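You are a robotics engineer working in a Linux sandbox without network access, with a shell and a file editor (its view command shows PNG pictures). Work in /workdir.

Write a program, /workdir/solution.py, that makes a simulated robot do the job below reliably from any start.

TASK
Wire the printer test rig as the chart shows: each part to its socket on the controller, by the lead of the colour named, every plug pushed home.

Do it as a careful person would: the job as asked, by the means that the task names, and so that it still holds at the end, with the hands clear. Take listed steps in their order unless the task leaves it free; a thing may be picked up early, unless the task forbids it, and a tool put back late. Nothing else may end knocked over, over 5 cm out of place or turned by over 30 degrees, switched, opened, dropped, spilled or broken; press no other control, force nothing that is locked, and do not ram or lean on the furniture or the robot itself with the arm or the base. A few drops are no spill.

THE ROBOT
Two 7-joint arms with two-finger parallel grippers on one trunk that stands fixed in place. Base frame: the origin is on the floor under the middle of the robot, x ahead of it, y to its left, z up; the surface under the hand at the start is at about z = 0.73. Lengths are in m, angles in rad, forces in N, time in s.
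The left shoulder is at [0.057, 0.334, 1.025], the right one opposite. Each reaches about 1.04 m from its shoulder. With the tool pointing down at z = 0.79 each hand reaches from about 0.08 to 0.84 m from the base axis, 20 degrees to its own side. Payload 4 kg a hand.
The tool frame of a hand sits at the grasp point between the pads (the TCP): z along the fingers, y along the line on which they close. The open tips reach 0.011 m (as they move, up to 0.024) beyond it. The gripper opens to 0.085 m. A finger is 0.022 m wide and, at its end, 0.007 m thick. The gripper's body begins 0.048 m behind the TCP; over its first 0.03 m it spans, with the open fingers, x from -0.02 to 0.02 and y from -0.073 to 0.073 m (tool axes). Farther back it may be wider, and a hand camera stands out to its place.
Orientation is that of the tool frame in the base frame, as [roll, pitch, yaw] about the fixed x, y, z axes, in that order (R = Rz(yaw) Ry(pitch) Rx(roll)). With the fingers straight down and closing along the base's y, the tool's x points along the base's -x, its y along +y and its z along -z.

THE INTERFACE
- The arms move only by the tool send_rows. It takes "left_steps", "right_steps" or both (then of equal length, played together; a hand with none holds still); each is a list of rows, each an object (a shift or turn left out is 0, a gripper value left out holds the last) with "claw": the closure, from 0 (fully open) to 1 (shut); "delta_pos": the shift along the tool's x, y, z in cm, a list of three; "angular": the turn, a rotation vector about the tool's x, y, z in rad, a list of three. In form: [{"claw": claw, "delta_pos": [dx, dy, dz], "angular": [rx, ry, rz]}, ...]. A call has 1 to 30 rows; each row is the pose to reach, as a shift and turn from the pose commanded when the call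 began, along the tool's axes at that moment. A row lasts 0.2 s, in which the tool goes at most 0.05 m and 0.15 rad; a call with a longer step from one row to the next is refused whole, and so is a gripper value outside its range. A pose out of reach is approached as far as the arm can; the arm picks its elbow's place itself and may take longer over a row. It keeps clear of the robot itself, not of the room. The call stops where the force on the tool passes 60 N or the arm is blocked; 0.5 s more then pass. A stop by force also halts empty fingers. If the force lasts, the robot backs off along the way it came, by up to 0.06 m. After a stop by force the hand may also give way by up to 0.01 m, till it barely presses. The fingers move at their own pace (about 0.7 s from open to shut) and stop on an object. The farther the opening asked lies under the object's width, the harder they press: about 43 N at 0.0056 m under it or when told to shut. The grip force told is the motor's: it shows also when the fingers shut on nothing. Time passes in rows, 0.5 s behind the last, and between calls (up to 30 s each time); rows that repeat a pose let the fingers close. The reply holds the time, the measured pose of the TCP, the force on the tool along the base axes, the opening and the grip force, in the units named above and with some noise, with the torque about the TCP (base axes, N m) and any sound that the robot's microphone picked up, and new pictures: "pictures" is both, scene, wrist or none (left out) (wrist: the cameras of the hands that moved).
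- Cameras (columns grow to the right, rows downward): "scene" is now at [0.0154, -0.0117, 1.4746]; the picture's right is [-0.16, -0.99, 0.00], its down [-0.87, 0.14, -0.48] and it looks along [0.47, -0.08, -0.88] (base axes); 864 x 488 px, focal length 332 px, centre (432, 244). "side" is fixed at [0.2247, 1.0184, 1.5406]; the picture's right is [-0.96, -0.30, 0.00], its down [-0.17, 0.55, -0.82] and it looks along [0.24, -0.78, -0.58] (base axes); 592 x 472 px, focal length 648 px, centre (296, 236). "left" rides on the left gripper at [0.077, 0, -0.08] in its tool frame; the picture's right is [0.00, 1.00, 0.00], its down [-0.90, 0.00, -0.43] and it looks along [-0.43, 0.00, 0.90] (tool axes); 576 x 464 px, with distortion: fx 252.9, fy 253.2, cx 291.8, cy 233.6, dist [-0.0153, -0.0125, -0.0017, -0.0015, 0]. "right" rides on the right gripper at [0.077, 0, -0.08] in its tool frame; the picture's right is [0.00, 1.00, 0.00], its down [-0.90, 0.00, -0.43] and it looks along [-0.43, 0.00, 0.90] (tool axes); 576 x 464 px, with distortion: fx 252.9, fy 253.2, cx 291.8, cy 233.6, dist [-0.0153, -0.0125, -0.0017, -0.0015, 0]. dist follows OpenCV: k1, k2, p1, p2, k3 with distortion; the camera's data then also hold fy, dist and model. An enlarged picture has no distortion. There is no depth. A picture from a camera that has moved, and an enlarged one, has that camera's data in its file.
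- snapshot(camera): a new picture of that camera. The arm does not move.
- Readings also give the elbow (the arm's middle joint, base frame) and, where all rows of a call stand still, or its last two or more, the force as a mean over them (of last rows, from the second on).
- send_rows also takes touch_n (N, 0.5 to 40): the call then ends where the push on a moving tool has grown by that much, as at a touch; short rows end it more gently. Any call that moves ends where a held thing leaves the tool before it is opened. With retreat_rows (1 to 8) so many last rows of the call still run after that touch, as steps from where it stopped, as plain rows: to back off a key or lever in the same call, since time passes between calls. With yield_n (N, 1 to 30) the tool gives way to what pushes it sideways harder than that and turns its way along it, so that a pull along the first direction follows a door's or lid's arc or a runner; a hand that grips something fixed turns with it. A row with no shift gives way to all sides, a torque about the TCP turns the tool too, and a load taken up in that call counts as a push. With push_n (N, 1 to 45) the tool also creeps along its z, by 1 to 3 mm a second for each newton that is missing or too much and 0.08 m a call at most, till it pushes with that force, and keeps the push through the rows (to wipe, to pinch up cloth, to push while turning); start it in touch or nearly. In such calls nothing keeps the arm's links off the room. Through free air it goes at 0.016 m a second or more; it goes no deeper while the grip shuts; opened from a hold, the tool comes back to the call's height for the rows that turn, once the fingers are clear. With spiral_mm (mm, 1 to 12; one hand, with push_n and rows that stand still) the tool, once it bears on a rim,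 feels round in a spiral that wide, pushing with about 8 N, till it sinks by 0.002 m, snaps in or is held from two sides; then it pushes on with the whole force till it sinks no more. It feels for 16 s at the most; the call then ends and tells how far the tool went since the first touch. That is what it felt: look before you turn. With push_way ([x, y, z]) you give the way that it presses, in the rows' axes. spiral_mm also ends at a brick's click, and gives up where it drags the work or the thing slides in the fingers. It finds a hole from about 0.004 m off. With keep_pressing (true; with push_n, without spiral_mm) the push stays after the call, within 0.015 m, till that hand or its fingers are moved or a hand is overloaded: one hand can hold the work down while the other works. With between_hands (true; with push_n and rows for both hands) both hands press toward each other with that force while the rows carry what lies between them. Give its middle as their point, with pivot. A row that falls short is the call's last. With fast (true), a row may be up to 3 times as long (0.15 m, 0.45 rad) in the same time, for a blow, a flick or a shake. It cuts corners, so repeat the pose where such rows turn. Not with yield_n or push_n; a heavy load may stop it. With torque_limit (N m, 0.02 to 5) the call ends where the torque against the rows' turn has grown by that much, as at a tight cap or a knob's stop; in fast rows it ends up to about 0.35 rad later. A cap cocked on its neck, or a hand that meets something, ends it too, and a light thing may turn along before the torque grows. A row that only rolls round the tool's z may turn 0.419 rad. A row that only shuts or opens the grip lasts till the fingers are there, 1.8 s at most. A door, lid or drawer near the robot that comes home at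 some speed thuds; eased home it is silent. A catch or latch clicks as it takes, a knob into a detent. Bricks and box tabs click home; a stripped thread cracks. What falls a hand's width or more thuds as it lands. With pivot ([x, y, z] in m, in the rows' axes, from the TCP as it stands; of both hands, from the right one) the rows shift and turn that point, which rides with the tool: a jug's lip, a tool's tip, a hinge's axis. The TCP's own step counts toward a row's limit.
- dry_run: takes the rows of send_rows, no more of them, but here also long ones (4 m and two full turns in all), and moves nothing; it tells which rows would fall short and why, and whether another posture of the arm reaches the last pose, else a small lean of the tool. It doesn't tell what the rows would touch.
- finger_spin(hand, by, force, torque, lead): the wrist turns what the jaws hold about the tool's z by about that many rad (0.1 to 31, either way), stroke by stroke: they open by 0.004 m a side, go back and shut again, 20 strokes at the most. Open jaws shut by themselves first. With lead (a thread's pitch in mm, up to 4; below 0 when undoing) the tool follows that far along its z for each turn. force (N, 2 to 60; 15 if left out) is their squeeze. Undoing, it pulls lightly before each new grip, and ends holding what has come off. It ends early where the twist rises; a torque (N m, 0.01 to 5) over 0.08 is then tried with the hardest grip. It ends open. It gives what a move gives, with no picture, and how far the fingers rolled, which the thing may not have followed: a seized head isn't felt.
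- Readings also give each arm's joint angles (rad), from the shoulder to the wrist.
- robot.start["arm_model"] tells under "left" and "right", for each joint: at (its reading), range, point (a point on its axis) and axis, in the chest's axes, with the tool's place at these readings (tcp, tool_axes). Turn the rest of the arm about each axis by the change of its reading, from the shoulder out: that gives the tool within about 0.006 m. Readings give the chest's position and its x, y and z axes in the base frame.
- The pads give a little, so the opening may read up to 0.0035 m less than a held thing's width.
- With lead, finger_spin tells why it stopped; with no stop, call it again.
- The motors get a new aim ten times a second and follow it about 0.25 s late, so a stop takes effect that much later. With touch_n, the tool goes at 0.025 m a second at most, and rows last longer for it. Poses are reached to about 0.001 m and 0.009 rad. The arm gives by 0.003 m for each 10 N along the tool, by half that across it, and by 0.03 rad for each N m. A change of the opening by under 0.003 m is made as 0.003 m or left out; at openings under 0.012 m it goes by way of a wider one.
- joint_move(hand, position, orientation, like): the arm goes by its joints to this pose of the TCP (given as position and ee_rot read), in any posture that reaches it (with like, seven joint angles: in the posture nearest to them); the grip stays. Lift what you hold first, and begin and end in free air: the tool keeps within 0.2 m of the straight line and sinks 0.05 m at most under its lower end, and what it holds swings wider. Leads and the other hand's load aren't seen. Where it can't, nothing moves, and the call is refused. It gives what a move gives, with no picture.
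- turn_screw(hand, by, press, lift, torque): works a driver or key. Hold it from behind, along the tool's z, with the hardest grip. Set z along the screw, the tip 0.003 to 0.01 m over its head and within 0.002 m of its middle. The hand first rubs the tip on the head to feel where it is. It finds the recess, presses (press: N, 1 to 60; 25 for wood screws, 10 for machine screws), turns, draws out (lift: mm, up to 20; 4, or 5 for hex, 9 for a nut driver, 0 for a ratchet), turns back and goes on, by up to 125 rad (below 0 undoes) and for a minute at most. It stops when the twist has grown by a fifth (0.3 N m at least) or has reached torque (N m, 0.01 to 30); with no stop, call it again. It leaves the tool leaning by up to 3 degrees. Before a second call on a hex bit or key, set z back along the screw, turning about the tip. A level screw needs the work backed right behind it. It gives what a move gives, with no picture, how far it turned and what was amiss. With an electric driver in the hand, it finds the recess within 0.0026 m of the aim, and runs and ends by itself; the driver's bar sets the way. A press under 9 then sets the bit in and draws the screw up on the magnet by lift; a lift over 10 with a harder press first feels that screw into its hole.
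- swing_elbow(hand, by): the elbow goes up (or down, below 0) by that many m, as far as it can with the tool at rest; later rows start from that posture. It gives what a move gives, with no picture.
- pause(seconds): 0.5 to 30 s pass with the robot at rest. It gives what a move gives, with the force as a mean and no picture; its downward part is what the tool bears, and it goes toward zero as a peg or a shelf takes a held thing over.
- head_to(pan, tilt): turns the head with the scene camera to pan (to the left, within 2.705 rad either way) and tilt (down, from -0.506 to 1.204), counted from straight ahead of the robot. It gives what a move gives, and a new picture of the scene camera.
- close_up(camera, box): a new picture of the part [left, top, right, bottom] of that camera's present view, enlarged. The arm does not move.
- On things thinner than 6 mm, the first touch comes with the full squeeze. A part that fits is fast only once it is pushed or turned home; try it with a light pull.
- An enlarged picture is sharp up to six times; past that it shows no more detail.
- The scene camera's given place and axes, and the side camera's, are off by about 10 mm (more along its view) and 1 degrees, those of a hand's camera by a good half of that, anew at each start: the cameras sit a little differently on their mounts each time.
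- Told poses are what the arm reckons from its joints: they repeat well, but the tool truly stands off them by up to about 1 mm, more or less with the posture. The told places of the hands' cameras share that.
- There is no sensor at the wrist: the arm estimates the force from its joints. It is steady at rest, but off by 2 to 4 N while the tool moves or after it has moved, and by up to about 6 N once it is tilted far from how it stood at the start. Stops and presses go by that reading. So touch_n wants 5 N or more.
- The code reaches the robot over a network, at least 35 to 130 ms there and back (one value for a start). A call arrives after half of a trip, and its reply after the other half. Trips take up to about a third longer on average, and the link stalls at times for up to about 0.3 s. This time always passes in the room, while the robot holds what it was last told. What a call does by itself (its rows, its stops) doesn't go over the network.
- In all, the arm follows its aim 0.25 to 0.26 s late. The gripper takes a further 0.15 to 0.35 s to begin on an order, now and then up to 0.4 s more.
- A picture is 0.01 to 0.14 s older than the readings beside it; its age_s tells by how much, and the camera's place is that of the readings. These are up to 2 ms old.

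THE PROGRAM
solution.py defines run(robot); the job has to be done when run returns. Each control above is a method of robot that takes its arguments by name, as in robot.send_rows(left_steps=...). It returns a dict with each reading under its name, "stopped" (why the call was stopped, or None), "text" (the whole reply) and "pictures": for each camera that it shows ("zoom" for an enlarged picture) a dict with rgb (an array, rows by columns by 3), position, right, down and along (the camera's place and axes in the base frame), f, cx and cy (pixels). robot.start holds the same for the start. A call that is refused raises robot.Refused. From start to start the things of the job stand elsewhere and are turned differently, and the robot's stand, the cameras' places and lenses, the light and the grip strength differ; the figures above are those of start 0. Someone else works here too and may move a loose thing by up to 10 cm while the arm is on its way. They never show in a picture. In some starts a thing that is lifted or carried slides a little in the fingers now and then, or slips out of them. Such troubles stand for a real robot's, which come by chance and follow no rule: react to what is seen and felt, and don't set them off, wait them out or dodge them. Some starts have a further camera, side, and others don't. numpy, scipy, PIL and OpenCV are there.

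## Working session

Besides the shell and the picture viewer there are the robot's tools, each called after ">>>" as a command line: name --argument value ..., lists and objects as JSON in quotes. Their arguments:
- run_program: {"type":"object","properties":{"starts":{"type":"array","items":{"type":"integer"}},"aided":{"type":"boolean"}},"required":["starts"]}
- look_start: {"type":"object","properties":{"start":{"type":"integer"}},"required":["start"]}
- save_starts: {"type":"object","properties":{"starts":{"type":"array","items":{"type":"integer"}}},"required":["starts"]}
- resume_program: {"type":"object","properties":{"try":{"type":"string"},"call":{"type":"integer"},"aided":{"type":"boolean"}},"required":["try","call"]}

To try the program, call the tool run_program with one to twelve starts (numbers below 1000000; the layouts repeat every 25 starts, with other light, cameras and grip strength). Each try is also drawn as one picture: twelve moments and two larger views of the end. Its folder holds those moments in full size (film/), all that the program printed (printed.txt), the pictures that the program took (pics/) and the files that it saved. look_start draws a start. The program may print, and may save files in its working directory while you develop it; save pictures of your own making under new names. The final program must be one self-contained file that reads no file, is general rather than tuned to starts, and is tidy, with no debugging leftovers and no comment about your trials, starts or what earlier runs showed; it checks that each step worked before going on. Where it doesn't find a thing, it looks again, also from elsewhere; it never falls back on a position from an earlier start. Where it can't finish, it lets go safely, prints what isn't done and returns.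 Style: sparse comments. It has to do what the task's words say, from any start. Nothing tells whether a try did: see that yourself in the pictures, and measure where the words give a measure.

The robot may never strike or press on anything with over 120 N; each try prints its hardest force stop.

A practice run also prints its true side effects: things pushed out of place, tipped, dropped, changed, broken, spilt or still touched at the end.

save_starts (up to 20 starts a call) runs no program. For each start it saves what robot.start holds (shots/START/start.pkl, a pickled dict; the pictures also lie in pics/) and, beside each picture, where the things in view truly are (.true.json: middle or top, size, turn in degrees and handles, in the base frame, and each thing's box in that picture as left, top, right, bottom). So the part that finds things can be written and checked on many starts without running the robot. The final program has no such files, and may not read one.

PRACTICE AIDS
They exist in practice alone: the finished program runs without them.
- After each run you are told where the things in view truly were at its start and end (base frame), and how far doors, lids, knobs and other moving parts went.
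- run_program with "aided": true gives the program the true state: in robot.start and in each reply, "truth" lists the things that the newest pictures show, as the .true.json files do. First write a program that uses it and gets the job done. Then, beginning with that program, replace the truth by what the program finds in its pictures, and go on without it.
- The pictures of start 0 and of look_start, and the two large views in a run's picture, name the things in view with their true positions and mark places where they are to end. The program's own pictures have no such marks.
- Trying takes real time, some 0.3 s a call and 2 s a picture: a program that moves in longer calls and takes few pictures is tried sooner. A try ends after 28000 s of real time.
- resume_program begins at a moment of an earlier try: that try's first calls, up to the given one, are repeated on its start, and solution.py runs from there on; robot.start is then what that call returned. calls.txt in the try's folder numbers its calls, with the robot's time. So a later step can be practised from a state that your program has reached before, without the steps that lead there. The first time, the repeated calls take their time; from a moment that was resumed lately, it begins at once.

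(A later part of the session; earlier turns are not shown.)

```bash
cd /workdir && cat src/p3_rig.py src/p4_plugs.py
```

```text
# ---------------------------------------------------------------- the rig
# Rig frame: x into the sockets from the plane of their faces, y to the left of that, z up from the table.

Socket = namedtuple('Socket', 'name y z round')

WIRING = {
    'blue': (Socket('fan', 0.315, 0.028, True), Socket('controller FAN', 0.1, 0.032, True)),
    'red': (Socket('X motor', 0.245, 0.032, False), Socket('controller X', 0.02, 0.032, False)),
    'green': (Socket('Y motor', 0.175, 0.032, False), Socket('controller Y', 0.06, 0.032, False)),
    'yellow': (Socket('controller Z', -0.06, 0.032, False), Socket('Z motor', -0.175, 0.032, False)),
    'purple': (Socket('controller FEED', -0.02, 0.032, False), Socket('feed motor', -0.245, 0.032, False)),
    'orange': (Socket('controller HEAT', -0.1, 0.032, True), Socket('heater', -0.315, 0.028, True)),
}
SOCKETS = [s for pair in WIRING.values() for s in pair]
CONTROLLER = box_corners((0, 0.077), (-0.126, 0.126), (0.012, 0.062))
HEATER_SOCK = np.array([0.02, -0.315, 0.093])


class Rig:
    def __init__(self, x, y, heading, z=TABLE):
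        self.origin, self.heading, self.axes = np.array([x, y, z]), heading, turned(heading)

    def world(self, points):
        return np.asarray(points) @ self.axes.T + self.origin

    def local(self, points):
        return (np.asarray(points) - self.origin) @ self.axes


def grid(xs, ys, zs):
    return np.stack(np.meshgrid(xs, ys, zs, indexing='ij'), -1).squeeze()


def balanced(view):
    """The picture with the colour cast of its commonest near-grey, the table, taken out."""
    image = cv2.GaussianBlur(view.rgb.astype(np.float32), (0, 0), 0.8)
    pixels = image[::6, ::6].reshape(-1, 3) + 1
    pixels = pixels[pixels[:, 1] > 0.4 * np.percentile(pixels[:, 1], 90)]
    tints, cast = np.log(pixels / pixels[:, 1:2]), np.zeros(3)
    for width in (0.25, 0.15, 0.1, 0.07):
        cast = np.average(tints, 0, np.exp(-np.sum((tints - cast) ** 2, 1) / (2 * width ** 2)) + 1e-12)
    return image / np.exp(cast).astype(np.float32)


def teal_mask(view):
    r, g, b = balanced(view).transpose(2, 0, 1)
    return np.clip((np.minimum(g, b) - r - 1.5 * np.maximum(b - 1.25 * g, 0)) / (g + 25) / 0.34, 0, 1)


def fit_controller(view, rig, height_spread):
    place = lambda x: [Rig(*x).world(CONTROLLER)]
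    x, share = fit_outline([(view, teal_mask(view))], place, [*rig.origin[:2], rig.heading, TABLE],
                           [0.05, 0.05, 0.2, height_spread], [0.02, 0.015, 0.01, 0.006, 0.004], skip=(0, 1))
    return Rig(*x), share


def spot_rig(view):
    """The rig as the scene camera shows it: the teal controller, with the heater's red sock at its right."""
    cell = 0.002
    plane = grid(np.arange(0.2, 1.05, cell), np.arange(-0.7, 0.7, cell), [TABLE + 0.062])
    teal = (view.sample(plane, teal_mask(view)) > 0.5).astype(np.uint8)
    teal = cv2.morphologyEx(teal, cv2.MORPH_CLOSE, np.ones((5, 5)))
    teal = cv2.morphologyEx(teal, cv2.MORPH_OPEN, np.ones((15, 15)))
    r, g, b = balanced(view).transpose(2, 0, 1)
    red = (r > 1.4 * np.maximum(g, b) + 10).astype(np.float32)
    best, best_score = None, 0.6
    for contour in cv2.findContours(teal, cv2.RETR_EXTERNAL, cv2.CHAIN_APPROX_SIMPLE)[0]:
        corners = cv2.boxPoints(cv2.minAreaRect(contour))[:, ::-1] * cell + plane[0, 0, :2]
        short, long = sorted((corners[1] - corners[0], corners[2] - corners[1]), key=np.linalg.norm)
        if not 0.21 < np.linalg.norm(long) < 0.32:
            continue
        away = short / np.linalg.norm(short) * np.sign(short @ (corners.mean(0) - view.position[:2]))
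        top = corners.mean(0) + away * (np.linalg.norm(short) - 0.077) / 2
        for inward in (away, -away):
            rig = Rig(*(top - inward * 0.0385), np.arctan2(inward[1], inward[0]))
            rig, share = fit_controller(view, rig, 0.001)
            around = np.arange(-0.02, 0.02, cell)
            sock = view.sample(rig.world(HEATER_SOCK + grid(around, around, [0])), red).mean()
            if share + min(3 * sock, 0.6) > best_score:
                best, best_score = rig, share + min(3 * sock, 0.6)
    return best


def socket_scores(view, rig, socket, reach, cell=0.00025):
    """How much the face looks like this socket, at offsets (y, z) up to `reach` from where it should be."""
    y, z = np.meshgrid(*(np.arange(-round(h / cell), round(h / cell) + 1) * cell for h in (0.0095, 0.0075)), indexing='ij')
    if socket.round:
        from_hole = np.hypot(y, z) - 0.003
    else:
        from_hole = np.maximum(np.abs(y) - 0.00625, np.abs(z) - 0.0045)
    around = 0.45 if abs(socket.y) < 0.126 else 0.1 if socket.round else 1.1
    template = np.interp(from_hole, np.array([-0.3, 0.3, 0.6, 1.2]) * 1e-3, [0, 1, 1, around]).astype(np.float32)
    extra = round(reach / cell)
    ys, zs = (np.arange(-(n // 2) - extra, n // 2 + extra + 1) * cell for n in template.shape)
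    points = rig.world(grid([0], socket.y + ys, socket.z + zs))
    patch = view.sample(points)[..., 1].astype(np.float32)
    scores = cv2.matchTemplate(patch, template, cv2.TM_CCOEFF_NORMED)
    outside = cv2.matchTemplate((~view.covers(points)).astype(np.float32), np.ones_like(template), cv2.TM_CCORR)
    return np.where(outside < 0.5, np.nan_to_num(scores), 0).astype(np.float32)


def find_socket(view, rig, socket, reach):
    """The point of the face plane, in the rig frame, at which the socket is seen; None if it is not."""
    scores = socket_scores(view, rig, socket, reach)
    peak = np.array(np.unravel_index(scores.argmax(), scores.shape))
    if scores.max() < 0.6 or peak.min() == 0 or peak.max() == len(scores) - 1:
        return None
    top = np.maximum(scores - scores.max() + 0.05, 0)
    offset = (np.array(ndimage.center_of_mass(top)) / (len(scores) - 1) * 2 - 1) * reach
    return np.array([0, socket.y + offset[0], socket.z + offset[1]])


def snap_to_sockets(view, rig):
    """The rig shifted so that its row of sockets best matches the picture."""
    reach, cell = 0.06, 0.0005
    steps = np.arange(-0.036, 0.0361, 0.001)
    shifts, eye, total = grid(steps, steps, [0]), rig.local(view.position), 0
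    for socket in SOCKETS:
        scores = cv2.dilate(np.maximum(socket_scores(view, rig, socket, reach, cell), 0) ** 2, np.ones((11, 11)))
        rays = shifts + [0, socket.y, socket.z] - eye
        at = ((eye - rays * eye[0] / rays[..., :1])[..., 1:] - [socket.y, socket.z] + reach) / cell
        total = total + ndimage.map_coordinates(cv2.GaussianBlur(scores, (0, 0), 3), np.moveaxis(at, -1, 0), order=1)
    return Rig(*rig.world(shifts.reshape(-1, 3)[total.argmax()])[:2], rig.heading)


def adjust(rig, arms, views):
    """Fits the rig's place and the mounts of the hand cameras to the sockets seen in (arm, view) pairs."""
    seen = []
    for arm, view in views:
        found = [(s, find_socket(view, rig, s, 0.008)) for s in SOCKETS]
        seen.append([([0, s.y, s.z], view.project(rig.world(p))) for s, p in found if p is not None])

    def misfit(x):
        mounts = dict(zip(arms, x[3:].reshape(-1, 6)))
        out = [x[3:] / np.tile([0.01] * 3 + [0.005] * 3, len(arms)) * 0.5, (x[:3] - start[:3]) / [0.05, 0.05, 0.1]]
        for (arm, view), pairs in zip(views, seen):
            view.remount(mounts[arm])
            for point, pixel in pairs:
                point = Rig(*x[:3]).world(point)
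                out.append((view.project(point) - pixel) / view.f * np.linalg.norm(point - view.position) / 0.0005)
        return np.concatenate(out)

    start = np.concatenate([rig.origin[:2], [rig.heading], *(arm.mount for arm in arms)])
    x = least_squares(misfit, start, loss='soft_l1', x_scale=0.01).x
    gaps = np.linalg.norm(misfit(x)[len(x):].reshape(-1, 2), axis=1) * 0.0005
    for arm, mount in zip(arms, x[3:].reshape(-1, 6)):
        arm.mount = mount
    return Rig(*x[:3]), gaps


# ---------------------------------------------------------------- the leads

HUES = {'red': 2, 'orange': 25, 'yellow': 52, 'green': 132, 'blue': 218, 'purple': 262}
HALF_BODY = np.array([0.013, 0.009, 0.007])
CABLE = 0.31
CELL = 0.001
CLIPPED = 277

Plug = namedtuple('Plug', 'colour position heading pitch roll score', defaults=(0.0, 0.0, 0.0, 1.0))


def plug_shape():
    """The rounded body and the cable's boot, as convex point clouds; x points to the tip."""
    ball = box_corners(*[(0, 1)] * 3)[1:]
    ball /= np.linalg.norm(ball, axis=1)[:, None]
    body = (box_corners(*[(-1, 1)] * 3)[:, None] * (HALF_BODY - 0.002 + 0.002 * ball)).reshape(-1, 3)
    ring = np.array([[0, np.cos(a), np.sin(a)] for a in np.arange(12) * np.pi / 6])
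    return body, np.vstack([0.0045 * ring - [0.013, 0, 0], 0.003 * ring - [0.021, 0, 0]])


BODY, BOOT = plug_shape()
TIP = box_corners((0.013, 0.026), (-0.006, 0.006), (-0.004, 0.004))
CABLE_STUB = box_corners((-0.033, -0.021), (-0.002, 0.002), (-0.003, 0.001))
FIXTURES = [box_corners((-0.023, 0.084), (-0.36, 0.36), (0, 0.012)), CONTROLLER,
            box_corners((0.005, 0.035), (-0.33, -0.3), (0.05, 0.11))] + [
    box_corners((0, 0.045), (y - 0.021, y + 0.021), (0.012, 0.062)) for y in (-0.315, -0.245, -0.175, 0.175, 0.245, 0.315)]


def plug_axes(heading, pitch=0.0, roll=0.0):
    return Rotation.from_euler('ZYX', [heading, pitch, roll]).as_matrix()


def on_side(plug):
    return abs(np.sin(plug.roll)) > 0.7


def chroma(image):
    """Colourfulness as a complex number whose angle is the hue."""
    r, g, b = np.moveaxis(image, -1, 0)
    return (r - (g + b) / 2 + 0.866j * (g - b)) / (image.max(-1) + 0.15)


def restored(image):
    """Undoes the camera's roll-off of highlights, which washes out sunlit colours."""
    image = np.asarray(image, np.float32)
    return np.where(image > 200, 200 + 55 * np.arctanh(np.maximum(image - 200, 0) / 56.5), image).astype(np.float32)


def hue_gap(tint, colour):
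    return np.abs(wrap(np.angle(tint) - np.radians(HUES[colour])))


def seat(socket):
    return np.array([-HALF_BODY[0], socket.y, socket.z])


def tip_length(socket):
    return 0.01 if socket.round else 0.013


def large_pieces(mask):
    pieces = cv2.connectedComponents(cv2.morphologyEx(mask.astype(np.uint8), cv2.MORPH_OPEN, np.ones((2, 2))))[1]
    return np.where(np.bincount(pieces.ravel())[pieces] > 70, pieces, 0)


class TableMap:
    """The table in front of the rig as seen from above, a millimetre to a cell, with the cells of each lead."""

    def __init__(self, views, rig, xs, ys, seated=()):
        self.rig, self.eye = rig, rig.local(views[0].position)
        self.cells = grid(np.arange(*xs, CELL), np.arange(*ys, CELL), [HALF_BODY[2]])
        points = rig.world(self.cells)
        self.image = np.zeros(self.cells.shape, np.float32)
        self.seen = np.zeros(self.cells.shape[:2], bool)
        for view in views:
            inside = view.covers(points, 1)
            smooth = cv2.GaussianBlur(restored(view.rgb), (0, 0), max(0.5, CELL * view.f / self.eye[2] / 3))
            self.image[inside] = view.sample(points, smooth)[inside]
            self.seen |= inside
        fixtures = FIXTURES + [1.15 * BODY + seat(s) for s in seated]
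        self.seen &= ~cv2.dilate(self.silhouette(fixtures), np.ones((7, 7))).astype(bool)
        self.usual = np.median(self.image[self.seen], 0) if self.seen.any() else np.full(3, 128.0)
        self.table = self.table_colour(self.usual)
        self.tint = np.where(self.seen, chroma(self.image / self.table), 0)
        nearest = self.nearest_colours()
        strength = np.clip((np.abs(self.tint) - 0.1) / 0.1, 0, 1).astype(np.float32)
        self.masks = {c: strength * (nearest == n) for n, c in enumerate(HUES)}
        self.leads = {c: large_pieces(m > 0.5) > 0 for c, m in self.masks.items()}
        self.plugs = {c: self.find_plugs(c) for c in HUES}

    def table_colour(self, usual):
        plain = self.seen & (np.abs(chroma(self.image / usual)) < 0.17) & (self.image[..., 1] > 0.45 * usual[1])
        weight = cv2.erode(plain.astype(np.float32), np.ones((3, 3)))[..., None]
        total = cv2.blur(cv2.blur(np.dstack([self.image * weight, weight]), (31, 31)), (31, 31))
        return (total[..., :3] + 0.01 * usual) / (total[..., 3:] + 0.01)

    def nearest_colours(self):
        """Each cell's place in HUES. Orange whose red is clipped has yellow's hue, but keeps more blue."""
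        nearest, relative = np.argmin([hue_gap(self.tint, c) for c in HUES], 0), self.image / self.table
        bleached = (self.image[..., 0] > CLIPPED) & (self.image[..., 1] < CLIPPED) & (relative[..., 2] > 0.65 * relative[..., 1])
        return np.where(bleached & (nearest == list(HUES).index('yellow')), list(HUES).index('orange'), nearest)

    def index(self, points):
        return (np.asarray(points)[..., :2] - self.cells[0, 0, :2]) / CELL

    def silhouette(self, parts, corner=(0, 0), shape=None):
        out = np.zeros(shape or self.seen.shape, np.uint8)
        for part in parts:
            rays = part - self.eye
            flat = self.eye + rays * (HALF_BODY[2] - self.eye[2]) / np.minimum(rays[:, 2:], -0.01)
            hull = cv2.convexHull(np.round((self.index(flat) - corner)[:, ::-1] * 8).astype(np.int32))
            cv2.fillConvexPoly(out, hull, 1, shift=3)
        return out

    def cover(self, plug, parts=(BODY, BOOT), **window):
        return self.silhouette([p @ turned(plug.heading).T + plug.position for p in parts], **window)

    def match_plug(self, colour, mask, cell):
        """The best placing of a plug's silhouette on the mask near the given cell."""
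        half, slack = 45, 8
        padded = np.pad((mask - 0.5) * self.seen, half + slack).astype(np.float32)
        patch = padded[cell[0]:cell[0] + 2 * (half + slack) + 1, cell[1]:cell[1] + 2 * (half + slack) + 1]
        window, best = {'corner': cell - half, 'shape': (2 * half + 1,) * 2}, None
        for heading in np.arange(-np.pi, np.pi, np.pi / 24):
            plug = Plug(colour, self.cells[tuple(cell)], heading)
            body, whole, tip = (self.cover(plug, p, **window) for p in ([BODY], [BODY, BOOT, CABLE_STUB], [TIP]))
            rim = cv2.dilate(body, np.ones((9, 9))) & ~cv2.dilate(whole, np.ones((2, 2)))
            template = (whole + 1.5 * (whole - body)) * (1 - tip) - rim
            scores = cv2.matchTemplate(patch, template.astype(np.float32), cv2.TM_CCORR) * 2 / np.abs(template).sum()
            if best is None or scores.max() > best.score:
                shift = (np.array(np.unravel_index(scores.argmax(), scores.shape)) - slack) * CELL
                best = plug._replace(position=plug.position + [*shift, 0], score=float(scores.max()))
        return best

    def find_plugs(self, colour):
        """The loose plugs of a colour, in the rig frame, the clearest first."""
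        mask, found = self.masks[colour].astype(np.float32), []
        for _ in range(5):
            bulk = cv2.GaussianBlur(mask, (0, 0), 5)
            if bulk.max() < 0.5:
                break
            cell = np.array(np.unravel_index(bulk.argmax(), bulk.shape))
            plug = self.match_plug(colour, mask, cell)
            mask *= 1 - cv2.dilate(self.cover(plug), np.ones((5, 5)))
            if plug.score > 0.4:
                found.append(plug)
        return sorted(found, key=lambda p: -p.score)

    def inside(self, colour, points):
        """How deep a point lies inside the loop of a lead; below zero outside."""
        cells = np.argwhere(self.leads[colour]).astype(np.float32)
        return cv2.pointPolygonTest(cv2.convexHull(cells), self.index(points).tolist(), True) * CELL if len(cells) else -1.0

    def lies_on(self, upper, lower):
        pieces = large_pieces(self.leads[lower])
        near = sum(cv2.dilate((pieces == n).astype(np.uint8), np.ones((11, 11))) for n in np.unique(pieces)[1:])
        return np.sum((near > 1) & self.leads[upper]) >= 6

    def traps(self, upper, lower):
        """Whether one lead lies on another so that a plug of either is caught inside the other's loop."""
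        caught = any(self.inside(a, p.position) > -0.01 for a, b in ((upper, lower), (lower, upper)) for p in self.plugs[b])
        return caught and self.lies_on(upper, lower)

    def foreign(self, colour):
        return np.any([m for c, m in self.leads.items() if c != colour], 0)

    def count(self, colours, xs, ys):
        """How many cells of these leads lie in boxes, given as arrays of their lower and upper bounds."""
        total = cv2.integral(sum((self.leads[c] for c in colours), 0 * self.seen).astype(np.uint8))
        (x0, x1), (y0, y1) = (np.clip((np.array(bounds) - self.cells[0, 0, n]) / CELL, 0, self.seen.shape[n]).astype(int)
                              for n, bounds in enumerate((xs, ys)))
        return total[x1, y1] - total[x0, y1] - total[x1, y0] + total[x0, y0]

    def trace(self, plug, step=0.008):
        """Points along the cable, from this plug on for as long as it can be followed."""
        own = cv2.GaussianBlur(self.leads[plug.colour].astype(np.float32), (0, 0), 1.5)
        likely = own + 0.3 * (self.foreign(plug.colour) | ~self.seen)
        heading, lost = plug.heading + np.pi, 0
        rays = plug.position - 0.021 * direction(plug.heading) - self.eye
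        points = [self.eye + rays * (HALF_BODY[2] - self.eye[2]) / rays[2]]
        read = lambda image, at: ndimage.map_coordinates(image, self.index(at).reshape(-1, 2).T, order=1).mean()
        while len(points) < CABLE / step and lost < 4:
            ahead = lambda bend: points[-1] + np.linspace(0.5, 2, 6)[:, None] * step * direction(heading + bend)
            heading += max(np.linspace(-0.7, 0.7, 15), key=lambda bend: read(likely, ahead(bend)) - 0.2 * bend ** 2)
            points.append(points[-1] + step * direction(heading))
            lost = 0 if read(own, points[-1]) > 0.3 else lost + 1
        return np.array(points[:len(points) - lost])

    def room_beside(self, plug):
        """How far it is from the plug's axis to the next plug, and to the next cable: (left, right) for each."""
        others = [p for plugs in self.plugs.values() for p in plugs if np.linalg.norm(p.position - plug.position) > 0.012]
        solid = sum((self.cover(p, (BODY, BOOT, TIP)) for p in others), np.zeros(self.seen.shape)) > 0
        own = self.leads[plug.colour] & ~cv2.dilate(self.cover(plug), np.ones((11, 11))).astype(bool)
        along, across, _ = np.moveaxis((self.cells - plug.position) @ turned(plug.heading), -1, 0)
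        beside = np.abs(along + 0.002) < 0.015
        return [np.array([np.min(side * across[cells & beside & (side * across > -0.002)], initial=0.06) for side in (1, -1)])
                for cells in (solid, self.foreign(plug.colour) | own)]


def lead_mask(view, table, centre, axes, colour):
    """A soft mask of the colour that the picture shows where the plug is expected; None if that is not its colour."""
    image = cv2.GaussianBlur(restored(view.rgb), (0, 0), 1.0)
    tint = chroma(image / table)
    inside = np.zeros(tint.shape, np.uint8)
    cv2.fillConvexPoly(inside, cv2.convexHull(view.project(0.8 * BODY @ axes.T + centre).astype(np.int32)), 1)
    own = tint[(inside > 0) & (hue_gap(tint, colour) < 0.4) & (np.abs(tint) > 0.1)]
    if len(own) < 0.3 * max(inside.sum(), 50):
        return None
    along = np.exp(-1j * np.angle(own.sum()))
    strength = lambda t: (t * along).real - 2 * np.maximum(np.abs((t * along).imag) - 0.02, 0)
    glint = (np.median(image, -1) > CLIPPED) * np.abs(tint) * ((tint * along).real > 0)
    return np.clip(np.maximum(strength(tint), 0.9 * glint) / max(np.percentile(strength(own), 30), 0.1), 0, 1).astype(np.float32)


def plug_mask(view, rig, table, plug):
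    return lead_mask(view, table, rig.world(plug.position), plug_axes(rig.heading + plug.heading), plug.colour)


def refine(view, rig, mask, plug, spread):
    """Fits a plug's place and attitude, as far as `spread` frees them; its score becomes the share of its outline found."""
    place = lambda x: [rig.world(p @ plug_axes(*x[3:]).T + x[:3]) for p in (BODY, BOOT)]
    x, share = fit_outline([(view, mask)], place, [*plug.position, *plug[2:5]], spread,
                           [0.008, 0.008, 0.006, 0.004, 0.004, 0.003, 0.002, 0.002, 0.002])
    return Plug(plug.colour, x[:3], *x[3:], share)


def fit_plug(view, rig, table, plug):
    """The pose of a loose plug: flat on the table if that explains its outline, else tilted or raised."""
    mask = plug_mask(view, rig, table, plug)
    if mask is None:
        return plug._replace(score=0.0)
    at_height = lambda p, z: p._replace(position=rig.local(view.cast(view.project(rig.world(p.position)), TABLE + z)))
    flats = [at_height(plug, z)._replace(pitch=0.0, roll=roll) for z, roll in ((HALF_BODY[2], 0), (HALF_BODY[1], np.pi / 2))]
    flat = max((refine(view, rig, mask, p, [0.01, 0.01, 0, 0.4, 0, 0]) for p in flats), key=lambda p: p.score)
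    if flat.score > 0.9:
        return flat
    starts = [at_height(flat, z)._replace(pitch=pitch, roll=roll) for (z, pitch), roll
              in itertools.product(((0.009, 0), (0.012, 0.3), (0.028, 0)), (0, 0.6, -0.6, np.pi / 2))]
    free = max((refine(view, rig, mask, p, [0.02, 0.02, 0.02, 0.4, 0.5, 0.6]) for p in starts), key=lambda p: p.score)
    resting = -np.min(BODY @ plug_axes(*free[2:5])[2])
    if free.score < flat.score + 0.06:
        return flat
    return at_height(free, resting) if free.position[2] < resting + 0.0035 else free


def gap_at(view, rig, table, socket, colour):
    """How far the plug in a socket stands out; None if no plug of this colour is seen in it."""
    middle = seat(socket) - [0.003, 0, 0]
    mask = lead_mask(view, table, rig.world(middle), plug_axes(rig.heading), colour)
    if mask is None:
        return None
    fits = []
    for roll in (0, np.pi / 2) if socket.round else (0,):
        place = lambda x: [rig.world(p @ plug_axes(0, 0, roll).T + middle + [*x, 0]) for p in (BODY, BOOT)]
        fits.append(fit_outline([(view, mask)], place, [0, 0], [0.01, 0.003], [0.009, 0.007, 0.005, 0.004, 0.003, 0.002]))
    (back, aside), share = max(fits, key=lambda fit: fit[1])
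    print(f'  gap {socket.name} {3 - back * 1000:.1f} {aside * 1000:.1f} {share:.2f}')  # DBG
    return 0.003 - back if share > 0.5 and abs(aside) < 0.003 and back > -0.009 else None
```

```bash
cd /workdir && cat src/p5_bench.py src/dev.py; cat tmp/build.sh tmp/lg.sh
```

```text
# ---------------------------------------------------------------- looking round

class Bench:
    """Knows where the rig is, and takes the arms to and from the table in front of it."""

    def __init__(self, robot):
        self.robot = robot
        self.arms = [Arm(robot, side) for side in ('left', 'right')]
        self.rig = self.rig_as_seen = self.scene = None
        self.seated = set()

    def waypoint(self, arm, pose):
        x, y, _ = self.rig.local(0.8 * pose.position + 0.2 * arm.home.position)
        return pose._replace(position=self.rig.world([min(x, -0.05), y, 0.19]))

    def route(self, arm, pose):
        at_home = np.linalg.norm(arm.position - arm.home.position) < 0.03
        return [self.waypoint(arm, pose), pose] if at_home else [pose]

    def park(self, arm):
        if np.linalg.norm(arm.position - arm.home.position) < 0.03:
            return
        if arm.opening < 0.022:
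            arm.grip(0.028)
        level = arm.pose._replace(roll=0.0)
        lifted = level._replace(position=np.r_[arm.position[:2], max(arm.position[2], TABLE + 0.1)])
        arm.move(lifted, self.waypoint(arm, level), arm.home)
        if np.linalg.norm(arm.position - arm.home.position) > 0.02 or np.abs(arm.joints - PARK_JOINTS).max() > 0.5:
            arm.take_home_posture()

    def attitudes(self, point, headings, leans):
        """Ways to have a hand at a point of the rig frame, as (arm, pose), the nearer arm first."""
        place = self.rig.world(point)
        nearest = sorted(self.arms, key=lambda arm: np.linalg.norm(arm.shoulder - place))
        return [(arm, arm.unwound(Pose(place, self.rig.heading + heading, lean)))
                for lean, arm, heading in itertools.product(leans, nearest, headings)]

    def approach(self, arm, first, *rest):
        """Brings the hand to the first pose, provided that it can go on through the rest."""
        if not arm.reaches([*self.route(arm, first), *rest]):
            return False
        for other in self.arms:
            if other is not arm:
                self.park(other)
        level = np.r_[arm.position[:2], max(arm.position[2], TABLE + 0.12)]
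        arm.go(arm.pose._replace(position=level), *self.route(arm, first), opening=0.05)
        return True

    def hover(self, point, leans, height):
        for arm, pose in self.attitudes(point, [0.0], leans):
            if self.approach(arm, withdrawn(pose, height)):
                return arm
        raise Trouble('no arm reaches a place on the table')

    def find_rig(self):
        for pan, tilt in ((0, 0.9), (0, 0.7), (0.5, 0.9), (-0.5, 0.9), (0, 1.1)):
            self.scene = View(self.robot.head_to(pan=pan, tilt=tilt)['pictures']['scene'])
            ahead = self.scene.cast(self.scene.centre, TABLE)
            rig = spot_rig(View(enlarged(self.robot, 'scene', self.scene, ahead + box_corners((-0.3, 0.35), (-0.6, 0.6), [0]))))
            if rig is not None:
                around = rig.world(1.5 * CONTROLLER)
                self.rig_as_seen, _ = fit_controller(View(enlarged(self.robot, 'scene', self.scene, around)), rig, 0.01)
                self.rig = rig
                return
        raise Trouble('the rig was not found')

    def view_sockets(self, arm, point, swings, leans, whole=False):
        """A hand camera's picture of the sockets from the first of these hand attitudes that is in reach."""
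        for swing, lean in itertools.product(swings, leans):
            pose = arm.unwound(Pose(self.rig.world(point), self.rig.heading + arm.sign * swing, lean))
            if arm.reaches(self.route(arm, pose)):
                arm.go(*self.route(arm, pose), opening=0.085)
                middle = self.rig.local(pose.position + 0.04 * direction(pose.heading))[1]
                half = 0.4 if whole else 0.11
                return [(arm, arm.look(self.rig.world(box_corners([0], (middle - half, middle + half), (0.01, 0.05)))))]
        return []

    def survey(self):
        """Measures the rig's place, and how the hand cameras sit, from pictures of the sockets."""
        views = []
        for arm in self.arms:
            side = np.sign(self.rig.local(arm.home.position)[1])
            first = self.view_sockets(arm, [-0.06, 0.1 * side, 0.14], [0, 0.3], [0.15, 0.3, 0, 0.45, -0.15], whole=True)
            if first and not views:
                self.rig = snap_to_sockets(first[0][1], self.rig)
            views += first
            leans = [0, 0.15, 0.3, -0.15, 0.45]
            views += self.view_sockets(arm, [-0.05, 0.1 * side, 0.11], [0.7], leans)
            views += self.view_sockets(arm, [-0.05, 0.1 * side, 0.11], [-0.7, -0.35, -0.15], leans)
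            views += self.view_sockets(arm, [-0.05, 0.18 * side, 0.085], [0, 0.3], [0.35, 0.2, 0, -0.15])
            views += self.view_sockets(arm, [-0.045, 0.27 * side, 0.09], [0, 0.3], leans)
            self.park(arm)
        for _ in range(3):
            self.rig, gaps = adjust(self.rig, self.arms, views)
            print(len(views), len(gaps), np.percentile(gaps * 1000, [50, 90, 100]).round(2), self.rig.origin.round(4), round(self.rig.heading, 4))  # DBG
        if np.sum(gaps < 0.0015) < 12:
            raise Trouble('the sockets were not found')

    def overview(self):
        for arm in self.arms:
            self.park(arm)
        rig = self.rig_as_seen
        tiles = [View(enlarged(self.robot, 'scene', self.scene, rig.world(box_corners((-0.36, 0), ys, [0]))))
                 for ys in ((-0.56, 0.01), (-0.01, 0.56))]
        return TableMap(tiles, rig, (-0.38, 0), (-0.58, 0.58), self.seated)

    def map_around(self, arm, point, half):
        """The table round a point of the rig frame, by the hand camera."""
        view = arm.look(self.rig.world(point + box_corners((-half, half), (-half, half), [0])))
        x, y, _ = point
        return view, TableMap([view], self.rig, (x - half, min(x + half, 0)), (y - half, y + half), self.seated)


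# ---- development harness
import pickle as _pk, traceback as _tb
class _Proxy:
    def __init__(s, r):
        s._r = r; s.start = r.start; s.Refused = r.Refused; s.n = 0
        s._f = open('log.pkl', 'wb'); s._put('start', {}, r.start)
    def _put(s, name, kw, d):
        e = dict(d) if isinstance(d, dict) else d
        if isinstance(e, dict) and e.get('pictures'):
            e['pictures'] = {k: {a: b for a, b in v.items() if a != 'rgb'} for k, v in e['pictures'].items()}
        _pk.dump((name, kw, e), s._f); s._f.flush()
    def __getattr__(s, name):
        def call(**kw):
            s.n += 1
            try:
                d = getattr(s._r, name)(**kw)
            except s.Refused as x:
                s._put(name, kw, 'REFUSED ' + str(x)); print('#', s.n, name, 'REFUSED', x); raise
            s._put(name, kw, d)
            if name not in ('close_up', 'dry_run'):
                t = [l for l in d['text'].split('\n') if not l.startswith(('left_', 'right_', 'chest', 'head', 'time_s', 'left joints', 'right joints'))]
                if t: print('   #', s.n, name, ' | '.join(t)[:300])
            return d
        return call
_run = run
def run(robot):
    global PROXY
    PROXY = _Proxy(robot)
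    import sys
    out = sys.stdout; sys.stdout = open('out.txt', 'w', buffering=1)
    try:
        _run(PROXY)
    except Exception:
        print(_tb.format_exc())
    finally:
        sys.stdout.close(); sys.stdout = out
    print(open('out.txt').read().strip().split('\n')[-1][:200])
#!/bin/bash
# build.sh extra... : library parts + extra + harness -> solution.py ; library alone -> tmp/lib.py
cd /workdir; cat src/p[0-9]*.py > tmp/lib.py; cat tmp/lib.py "$@" src/dev.py > solution.py
#!/bin/bash
# lg.sh run [pattern] [width]
d=$(python3 -c "a,b='$1'.split('_');print(f'/workdir/runs/{int(a):03d}_start{b}')")
grep -E "${2:-: from|press|TROUBLE|tug|Trace|Error|stopped}" $d/out.txt | sed -e 's/; the commanded pose.*//' -e 's/the force on the tool changed by as much as was asked/TOUCH/' | cut -c1-${3:-250}
```

```bash
cd /workdir && cat src/p6_hand.py
```

```text
# ---------------------------------------------------------------- handling plugs

Grip = namedtuple('Grip', 'arm heading lean reversed')
Hold = namedtuple('Hold', 'grip plug table offset partner')

SPAN = 0.25
CARRY_HEIGHT = 0.062
STAND_OFF = 0.04
LOW_TIPS, HIGH_TIPS = 0.002, 0.0055
LEANS = (0.0, 0.1, -0.1, 0.2, -0.2, 0.3, -0.3, 0.4, -0.45, 0.5, -0.6, -0.8)
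TWISTS = (0.0, 0.2, -0.2, 0.38, -0.38, np.pi)
HAND_BULGES = np.array([[-0.045, 0, -0.135], [0.1, 0, -0.08], [0, 0.06, -0.06], [0, -0.06, -0.06]])
ROCKING = (0.05, 0.1, 0.15, 0.1, 0.05, 0.0, -0.05, -0.1, -0.05, 0.0)


def grasp_offset(lean, tips=LOW_TIPS):
    """From the middle of a plug lying flat to the TCP, in axes along the hand's heading."""
    height = tips + FINGER_REACH * np.cos(lean) + 0.011 * abs(np.sin(lean))
    back = 0.002 + (height - 0.009) * np.tan(lean) + 0.03 * np.clip(-lean, 0, 0.3)
    return np.array([-back, 0, height - HALF_BODY[2]])


def least_lean(socket):
    """The hand has to lean at least so far back to clear the parts above this socket."""
    return 0.1 if socket.name == 'heater' else 0.0 if socket.name == 'feed motor' else -0.3


def leans_at(socket):
    return [lean for lean in LEANS if lean >= least_lean(socket)]


def span(points, partner):
    """How far apart the cable's ends are with a plug at these points, facing the rig."""
    return np.linalg.norm((points - partner.position + 0.021 * (direction(partner.heading) - direction(0)))[..., :2], axis=-1)


def is_seated(plug):
    return plug.position[2] > 0.02


class Handler(Bench):
    """Moves one plug at a time, to a free spot or into its socket. Points and plugs are in the rig frame."""

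    sighted = None

    def hand_at(self, grip, point, offset, turn=0.0):
        """The hand's pose for a plug at `point`, turned by `turn` since it was gripped."""
        heading = grip.heading + turn
        return Pose(self.rig.world(point) + turned(heading) @ offset, heading, grip.lean)

    def turn_to_rig(self, grip):
        return wrap(self.rig.heading - grip.heading + np.pi * grip.reversed)

    def flight(self, grip, offset, plug, partner, goal):
        """The way to above the goal: high, so that the cable hangs clear, but not so as to tauten it or roll its other plug."""
        poses, turn = [], self.turn_to_rig(grip)
        for share in np.linspace(0, 1, 6):
            point = plug.position + share * (np.asarray(goal) - plug.position)
            point[0] = min(point[0], -0.075) if share else point[0]
            apart = span(point, partner)
            height = min(np.sqrt(max(SPAN ** 2 - apart ** 2, 0)), 0.18 if is_seated(partner) else min(apart, 0.13))
            points = [[*point[:2], z] for z in np.linspace(max(height, CARRY_HEIGHT), CARRY_HEIGHT, 8)]
            points += [[x, point[1], CARRY_HEIGHT] for x in np.arange(point[0], -STAND_OFF, 0.01) if share]
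            choices = [self.hand_at(grip, p, offset, share * turn) for p in points]
            poses.append(next((p for p in choices if np.linalg.norm(grip.arm.wrist(p)) < WRIST_REACH - 0.01), choices[-1]))
        return poses + [self.hand_at(grip, [min(goal[0], -STAND_OFF), goal[1], CARRY_HEIGHT], offset, turn)]

    def strain(self, grip, points, margin=0.0):
        """How awkward it is, in moves, to have a plug on the table at these points in this grip."""
        arm, pose = grip.arm, self.hand_at(grip, points, grasp_offset(grip.lean))
        stretch = np.max([np.linalg.norm(arm.wrist(p), axis=-1) for p in (pose, withdrawn(pose, 0.085), raised(pose, 0.055))], 0)
        cramp = np.abs(grip.heading - arm.middle_heading(pose))
        cost = 8 * np.maximum(stretch - 0.68, 0) + np.maximum(cramp - 2.7, 0) + 0.05 * stretch + max(grip.lean, -1.5 * grip.lean) / 3
        return np.where((stretch + margin < WRIST_REACH) & (cramp < 3.3), cost, np.inf)

    def overhang(self, grip, points):
        """A cost for how far the hand or its camera would then stand out over the rig."""
        pose = self.hand_at(grip, points, grasp_offset(grip.lean))
        bulge = np.max(HAND_BULGES @ hand_axes(*pose[1:]).T @ self.rig.axes[:, 0])
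        return 60 * np.maximum(self.rig.local(pose.position)[..., 0] + bulge, 0)

    def grips(self, plug):
        """The ways to take this plug, as (cost, grip)."""
        found = []
        for twist in TWISTS:
            for arm, pose in self.attitudes(plug.position, [plug.heading + twist], LEANS):
                grip = Grip(arm, pose.heading, pose.lean, twist > 1)
                found.append((self.strain(grip, plug.position) + self.overhang(grip, plug.position) + min(abs(twist), 0.6), grip))
        return [pair for pair in found if np.isfinite(pair[0])]

    def way_to(self, goal, grip, offset, plug, partner):
        end = self.hand_at(grip, goal + [0.01 * (goal[2] > 0.02), 0, 0], offset, self.turn_to_rig(grip))
        return self.flight(grip, offset, plug, partner, goal) + [end]

    def can_take(self, grip, plug, partner, goal):
        offset = grasp_offset(grip.lean)
        take = self.hand_at(grip, plug.position, offset)
        return grip.arm.reaches([*self.route(grip.arm, withdrawn(take, 0.085)), take, *self.way_to(goal, grip, offset, plug, partner)])

    def can_bring(self, hold, goal):
        return hold.grip.arm.reaches(self.way_to(goal, hold.grip, hold.offset, hold.plug, hold.partner))

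    def sight(self, grip, plug):
        """Hovers over the plug and makes sure that it still lies where it was seen."""
        arm = grip.arm
        hover = withdrawn(self.hand_at(grip, plug.position, grasp_offset(grip.lean)), 0.085)
        arm.go(*self.route(arm, hover), opening=0.085)
        view, near = self.map_around(arm, plug.position, 0.11)
        table = near.table[tuple(near.index(plug.position).astype(int))]
        guesses = [plug] + [p for p in near.plugs[plug.colour] if np.linalg.norm(p.position - plug.position) < 0.03]
        fitted = max((fit_plug(view, self.rig, table, guess) for guess in guesses), key=lambda p: p.score)
        if fitted.score < 0.45 or np.linalg.norm((fitted.position - plug.position)[:2]) > 0.035:
            raise Trouble(f'the {plug.colour} plug is not where it was seen')
        if abs(wrap(fitted.heading - plug.heading)) > 0.6:
            self.sighted = fitted
            raise Trouble(f'the {plug.colour} plug points another way')
        return fitted, table, near

    def view_plug(self, arm, point):
        return arm.look(self.rig.world(point + box_corners((-0.032, 0.032), (-0.03, 0.03), [0])))

    def matched(self, grip, twist, plug):
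        """The grip adjusted to how the plug really lies, as far as the arm can follow."""
        square = grip._replace(heading=grip.heading + wrap(self.rig.heading + plug.heading + twist - grip.heading))
        level = square._replace(lean=grip.lean - plug.pitch * np.cos(twist))
        for choice in (level, square):
            take = self.hand_at(choice, plug.position, grasp_offset(choice.lean))
            if grip.arm.reaches([raised(take, 0.04), take]):
                return choice
        return grip

    def pick(self, grip, plug, partner):
        arm, twist = grip.arm, wrap(grip.heading - self.rig.heading - plug.heading)
        plug, table, near = self.sight(grip, plug)
        arm.go(raised(self.hand_at(grip, plug.position, grasp_offset(grip.lean)), 0.04), opening=0.05, touch_n=10)
        plug = fit_plug(self.view_plug(arm, plug.position), self.rig, table, plug)
        to_plugs, to_cables = near.room_beside(plug)
        print(f'  pick {plug.colour} {plug.position.round(3)} h {plug.heading:.2f} p {plug.pitch:.2f} r {plug.roll:.2f} score {plug.score:.2f} room {to_plugs.round(3)} {to_cables.round(3)} {arm.side} lean {grip.lean} twist {twist:.2f}')  # DBG
        if plug.score < 0.45:
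            raise Trouble(f'the {plug.colour} plug was not made out')
        grip = self.matched(grip, twist, plug)
        width = np.ptp(BODY @ plug_axes(self.rig.heading + plug.heading - grip.heading, *plug[3:5])[1]) + 0.002 * abs(twist)
        opening = np.clip(2 * (min(to_plugs.min(), to_cables.min()) - 0.0095), width + 0.007, width + 0.013)
        tips = HIGH_TIPS if to_cables.min() < opening / 2 + 0.008 else LOW_TIPS
        if on_side(plug) and not WIRING[plug.colour][0].round:
            tips = 0.009
        level = plug.position[2] if plug.position[2] > 0.016 else HALF_BODY[2]
        take = self.hand_at(grip, [*plug.position[:2], level], grasp_offset(grip.lean, tips))
        arm.go(raised(take, 0.026), opening=opening, touch_n=10)
        arm.grip(opening)
        if arm.move(take, touch_n=6) and arm.position[2] > take.position[2] + 0.003:
            arm.move(raised(take, 0.04))
            raise Trouble(f'the fingers met something beside the {plug.colour} plug')
        arm.grip(0.0)
        self.sighted = None
        return self.confirm_hold(grip, plug, partner, table)

    def confirm_hold(self, grip, plug, partner, table):
        """Measures the plug between the shut fingers. The hold's lean and offset are those with which the plug is level."""
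        arm, view = grip.arm, self.view_plug(grip.arm, plug.position)
        roll = np.pi / 2 * (arm.opening < 0.016)
        lowest = -np.min(BODY @ plug_axes(0, plug.pitch, roll)[2])
        height = plug.position[2] if plug.position[2] > 0.016 else lowest
        plug = plug._replace(position=np.r_[plug.position[:2], height], roll=roll,
                             heading=wrap(arm.heading - self.rig.heading + np.pi * grip.reversed))
        mask = plug_mask(view, self.rig, table, plug)
        plug = plug._replace(score=0.0) if mask is None else refine(view, self.rig, mask, plug, [0.01, 0.01, 0, 0.1, 0, 0])
        pitch = -plug.pitch if grip.reversed else plug.pitch
        offset = (arm.position - self.rig.world(plug.position)) @ plug_axes(arm.heading, pitch)
        print(f'  grip open {arm.opening} F {arm.force} offset {(offset * 1000).round(1)} score {plug.score:.2f} dh {wrap(plug.heading + self.rig.heading - arm.heading):.3f}')  # DBG
        if not 0.011 < arm.opening < 0.0205 or plug.score < 0.35:
            self.let_go(arm)
            raise Trouble(f'the {plug.colour} plug was not gripped')
        return Hold(grip._replace(lean=grip.lean + pitch), plug, table, offset, partner)

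    def let_go(self, arm):
        arm.grip(0.028)
        arm.move(raised(arm.pose, 0.05))

    def holding(self, hold, point):
        return self.hand_at(hold.grip, point, hold.offset, self.turn_to_rig(hold.grip))

    def check_hold(self, hold):
        if hold.grip.arm.opening < 0.011:
            raise Trouble(f'the {hold.plug.colour} plug slipped out of the fingers')

    def carry(self, hold, goal):
        arm = hold.grip.arm
        reason = arm.move(*self.flight(hold.grip, hold.offset, hold.plug, hold.partner, goal), touch_n=10)
        print('  carried', reason, arm.force, arm.opening)  # DBG
        self.check_hold(hold)
        if reason:
            self.put_back(hold)
            raise Trouble(f'the {hold.plug.colour} lead was held up on the way')

    def put_back(self, hold):
        arm = hold.grip.arm
        here = self.rig.local(arm.position)
        way = self.flight(hold.grip, hold.offset, hold.plug, hold.partner, here)[:-1]
        way = [p._replace(position=np.r_[p.position[:2], min(p.position[2], arm.position[2] + 0.06)]) for p in way[::-1]]
        arm.move(*way, step=0.02)
        self.set_down(arm, self.hand_at(hold.grip, hold.plug.position, hold.offset))

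    def set_down(self, arm, pose):
        arm.move(raised(pose, 0.015), step=0.02)
        arm.move(raised(pose, 0.0007), touch_n=5)
        self.let_go(arm)

    def lay(self, hold, spot):
        self.carry(hold, spot)
        self.set_down(hold.grip.arm, self.holding(hold, [*spot[:2], HALF_BODY[2 - on_side(hold.plug)]]))

    def line_up(self, hold, socket):
        """Holds the plug before its socket and measures both in one picture. Returns the hole and the hold as seen."""
        arm, stand = hold.grip.arm, np.array([-STAND_OFF, socket.y, socket.z])
        arm.move(self.holding(hold, stand), step=0.015)
        self.check_hold(hold)
        view = self.view_plug(arm, stand + [0.01, 0, 0])
        hole = np.array([0, socket.y, socket.z])
        seen = find_socket(view, self.rig, socket, 0.006)
        if seen is not None:
            hole = self.rig.local(view.cast(view.project(self.rig.world(seen)), TABLE + socket.z))
        middle = arm.position - turned(arm.heading) @ hold.offset
        mask = lead_mask(view, hold.table, middle, plug_axes(arm.heading), hold.plug.colour)
        if mask is not None:
            place = lambda x: [p @ plug_axes(arm.heading + x[4], x[3], hold.plug.roll).T + middle + turned(arm.heading) @ x[:3] for p in (BODY, BOOT)]
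            x, share = fit_outline([(view, mask)], place, np.zeros(5), [0.004, 0.002, 0.0002, 0.01, 0.03], [0.006, 0.004, 0.003, 0.002, 0.002])
            print(f'  line up {socket.name} seen {seen is not None} hole {((hole - [0, socket.y, socket.z]) * 1000).round(1)} slid {(x * 1000).round(1)} share {share:.2f}')  # DBG
            if share > 0.6:
                hold = hold._replace(offset=hold.offset - x[:3])
        return hole, hold

    def press(self, arm, tip, gap, length):
        """Pushes the held plug's tip, `gap` before its hole, in by short steps; eases side loads and rocks it if it sticks.

        Returns whether it snapped home, and how deep it went.
        """
        rest, axes, pivot = arm.force, arm.axes, arm.axes.T @ (tip - arm.position)
        nudge = lambda shift, pitch: arm.nudge(self.rig.axes @ shift, self.rig.axes[:, 1] * pitch, pivot)
        eased, aim, tilt, rocks, rounds, history, snapped = np.zeros(3), 0.0, 0.0, [], 0, [], False
        while True:
            moved = (arm.position + arm.axes @ pivot - tip) @ self.rig.axes
            force = (arm.force - rest) @ self.rig.axes
            depth, load = moved[0] - gap, -force[0]
            history.append((depth, load, aim))
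            gone, grown, _ = np.subtract(history[-1], history[-3:][0])
            stuck = load > 40 or (load > 24 and grown < 1.5 and gone < 0.0015) or (load > 16 and depth < length - 0.0065)
            if gone > 0.002:
                rocks = []
            if snapped or (load > 13 and depth < 0.002) or (stuck and not rocks and rounds == 2) or len(history) > 60:
                break
            if stuck and not rocks:
                rocks, rounds = [aim - np.copysign(1, moved[2]) * r for r in ROCKING], rounds + 1
            step = 0.0 if stuck else 0.002
            aim = rocks.pop(0) if rocks else aim
            pitch = Rotation.from_matrix(arm.axes @ axes.T).as_rotvec() @ self.rig.axes[:, 1]
            turn = np.clip(tilt + aim - pitch, aim - 0.07, aim + 0.03) - tilt
            ease = np.clip(eased + 0.0001 * (force - np.clip(force, -2, 2)) * [0, 1, 1], -0.003, 0.003) - eased
            snapped = 'snap' in nudge(ease + [step, 0, 0], turn)['text']
            eased, tilt = eased + ease, tilt + turn
        print('  press', snapped, ' '.join(f'{d * 1000:.1f}/{f:.0f}' + (f'/{a:.2f}' if a else '') for d, f, a in history[2:]), force.round(0), (moved * 1000).round(1), (eased * 1000).round(1), round(tilt, 3))  # DBG
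        for _ in range(4):
            if load > 3:
                nudge([-min(0.0004 * load, 0.012), 0, 0] - 0.5 * eased, aim - tilt)
                eased, tilt, load = 0.5 * eased, aim, (rest - arm.force) @ self.rig.axes[:, 0]
        return snapped, depth

    def insert(self, hold, socket):
        arm, gap, length = hold.grip.arm, 0.002, tip_length(socket)
        self.carry(hold, seat(socket))
        hole, hold = self.line_up(hold, socket)
        for dy, dz in ((0, 0), (0, 3), (0, -3), (2.5, 0), (-2.5, 0), (0, 6), (0, -6)):
            tip = hole + [-gap, dy / 1000, dz / 1000]
            pose = self.holding(hold, tip - [HALF_BODY[0] + length, 0, 0])
            arm.move(pose, step=0.01)
            arm.move(pose)
            self.check_hold(hold)
            snapped, depth = self.press(arm, self.rig.world(tip) + arm.position - pose.position, gap, length)
            if snapped or depth > length - 0.006:
                self.seated.add(socket)
                self.let_go(arm)
                self.secure(arm, socket, hold.plug.colour, hold.table)
                return
            arm.move(arm.pose._replace(position=arm.position - direction(self.rig.heading) * (max(depth, 0) + 0.004)), step=0.005)
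            if depth > 0.002:
                break
        arm.move(self.holding(hold, [-STAND_OFF, socket.y, CARRY_HEIGHT]), step=0.02)
        self.put_back(hold)
        raise Trouble(f'the {hold.plug.colour} plug did not go into the {socket.name} socket')

    def secure(self, arm, socket, colour, table):
        """Checks from above that the plug is home; if it stands out, takes it again and pushes."""
        for lean in (0.3, 0.5, 0.1, None):
            gap = gap_at(self.view_plug(arm, seat(socket)), self.rig, table, socket, colour)
            if gap is None:
                self.seated.discard(socket)
                raise Trouble(f'the {colour} plug is not in the {socket.name} socket')
            if gap < 0.002:
                return
            if lean is None:
                break
            middle = seat(socket) - [gap, 0, 0]
            takes = [self.hand_at(Grip(arm, arm.heading, v, False), middle, grasp_offset(v), wrap(self.rig.heading - arm.heading))
                     for v in sorted(leans_at(socket), key=lambda v: abs(v - lean))]
            take = next((pose for pose in takes if arm.reaches([raised(pose, 0.04), pose])), None)
            if take is not None:
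                arm.go(raised(take, 0.04), opening=0.028)
                if not arm.move(take, touch_n=8):
                    arm.grip(0.0)
                    tip = middle + [HALF_BODY[0] + tip_length(socket), 0, 0]
                    self.press(arm, self.rig.world(tip), -tip[0], tip_length(socket))
                self.let_go(arm)
        raise Trouble(f'the {colour} plug in the {socket.name} socket is not home')

    def roll_flat(self, hold, spot, way):
        """Stands a plug that is held on its side on one edge, past its balance, and lets it fall flat. False if out of reach."""
        arm, middle = hold.grip.arm, np.array([*spot[:2], 0.0125])
        upright = self.holding(hold, middle)
        tilt = Rotation.from_rotvec(0.8 * way * direction(upright.heading))
        tilted = upright._replace(position=self.rig.world(middle) + tilt.apply(upright.position - self.rig.world(middle)), roll=0.8 * way)
        if not arm.reaches(self.flight(hold.grip, hold.offset, hold.plug, hold.partner, spot) + [raised(tilted, 0.04), tilted, withdrawn(tilted, 0.04)]):
            return False
        self.carry(hold, spot)
        arm.go(raised(tilted, 0.04), raised(tilted, 0.015), step=0.02)
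        arm.move(tilted, touch_n=5)
        arm.grip(0.02)
        arm.move(withdrawn(arm.pose, 0.04), raised(withdrawn(arm.pose, 0.04), 0.04), step=0.01)
        return True

    def tug(self, point, heading, drag):
        """Pinches the cable that runs through a point along a heading, and drags it. False if out of reach."""
        for arm, tips in self.attitudes([*point[:2], 0.001], (heading, heading + np.pi), LEANS[:9]):
            low = raised(withdrawn(tips, FINGER_REACH), 0.011 * abs(np.sin(tips.lean)))
            end = low._replace(position=low.position + self.rig.axes @ drag + 0.004 * UP)
            if self.approach(arm, raised(low, 0.06), low, end, raised(end, 0.05)):
                break
        else:
            return False
        arm.go(raised(low, 0.035), opening=0.022, touch_n=10)
        arm.grip(0.022)
        arm.move(low, touch_n=5)
        arm.grip(0.0)
        held = 0.001 < arm.opening < 0.012
        print('  tug', point.round(3), round(heading, 2), drag.round(3), arm.opening, (arm.position - low.position).round(4))  # DBG
        if held:
            arm.move(raised(low, 0.004), end, touch_n=7)
        self.let_go(arm)
        if not held:
            raise Trouble('a cable was not gripped')
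        return True
```

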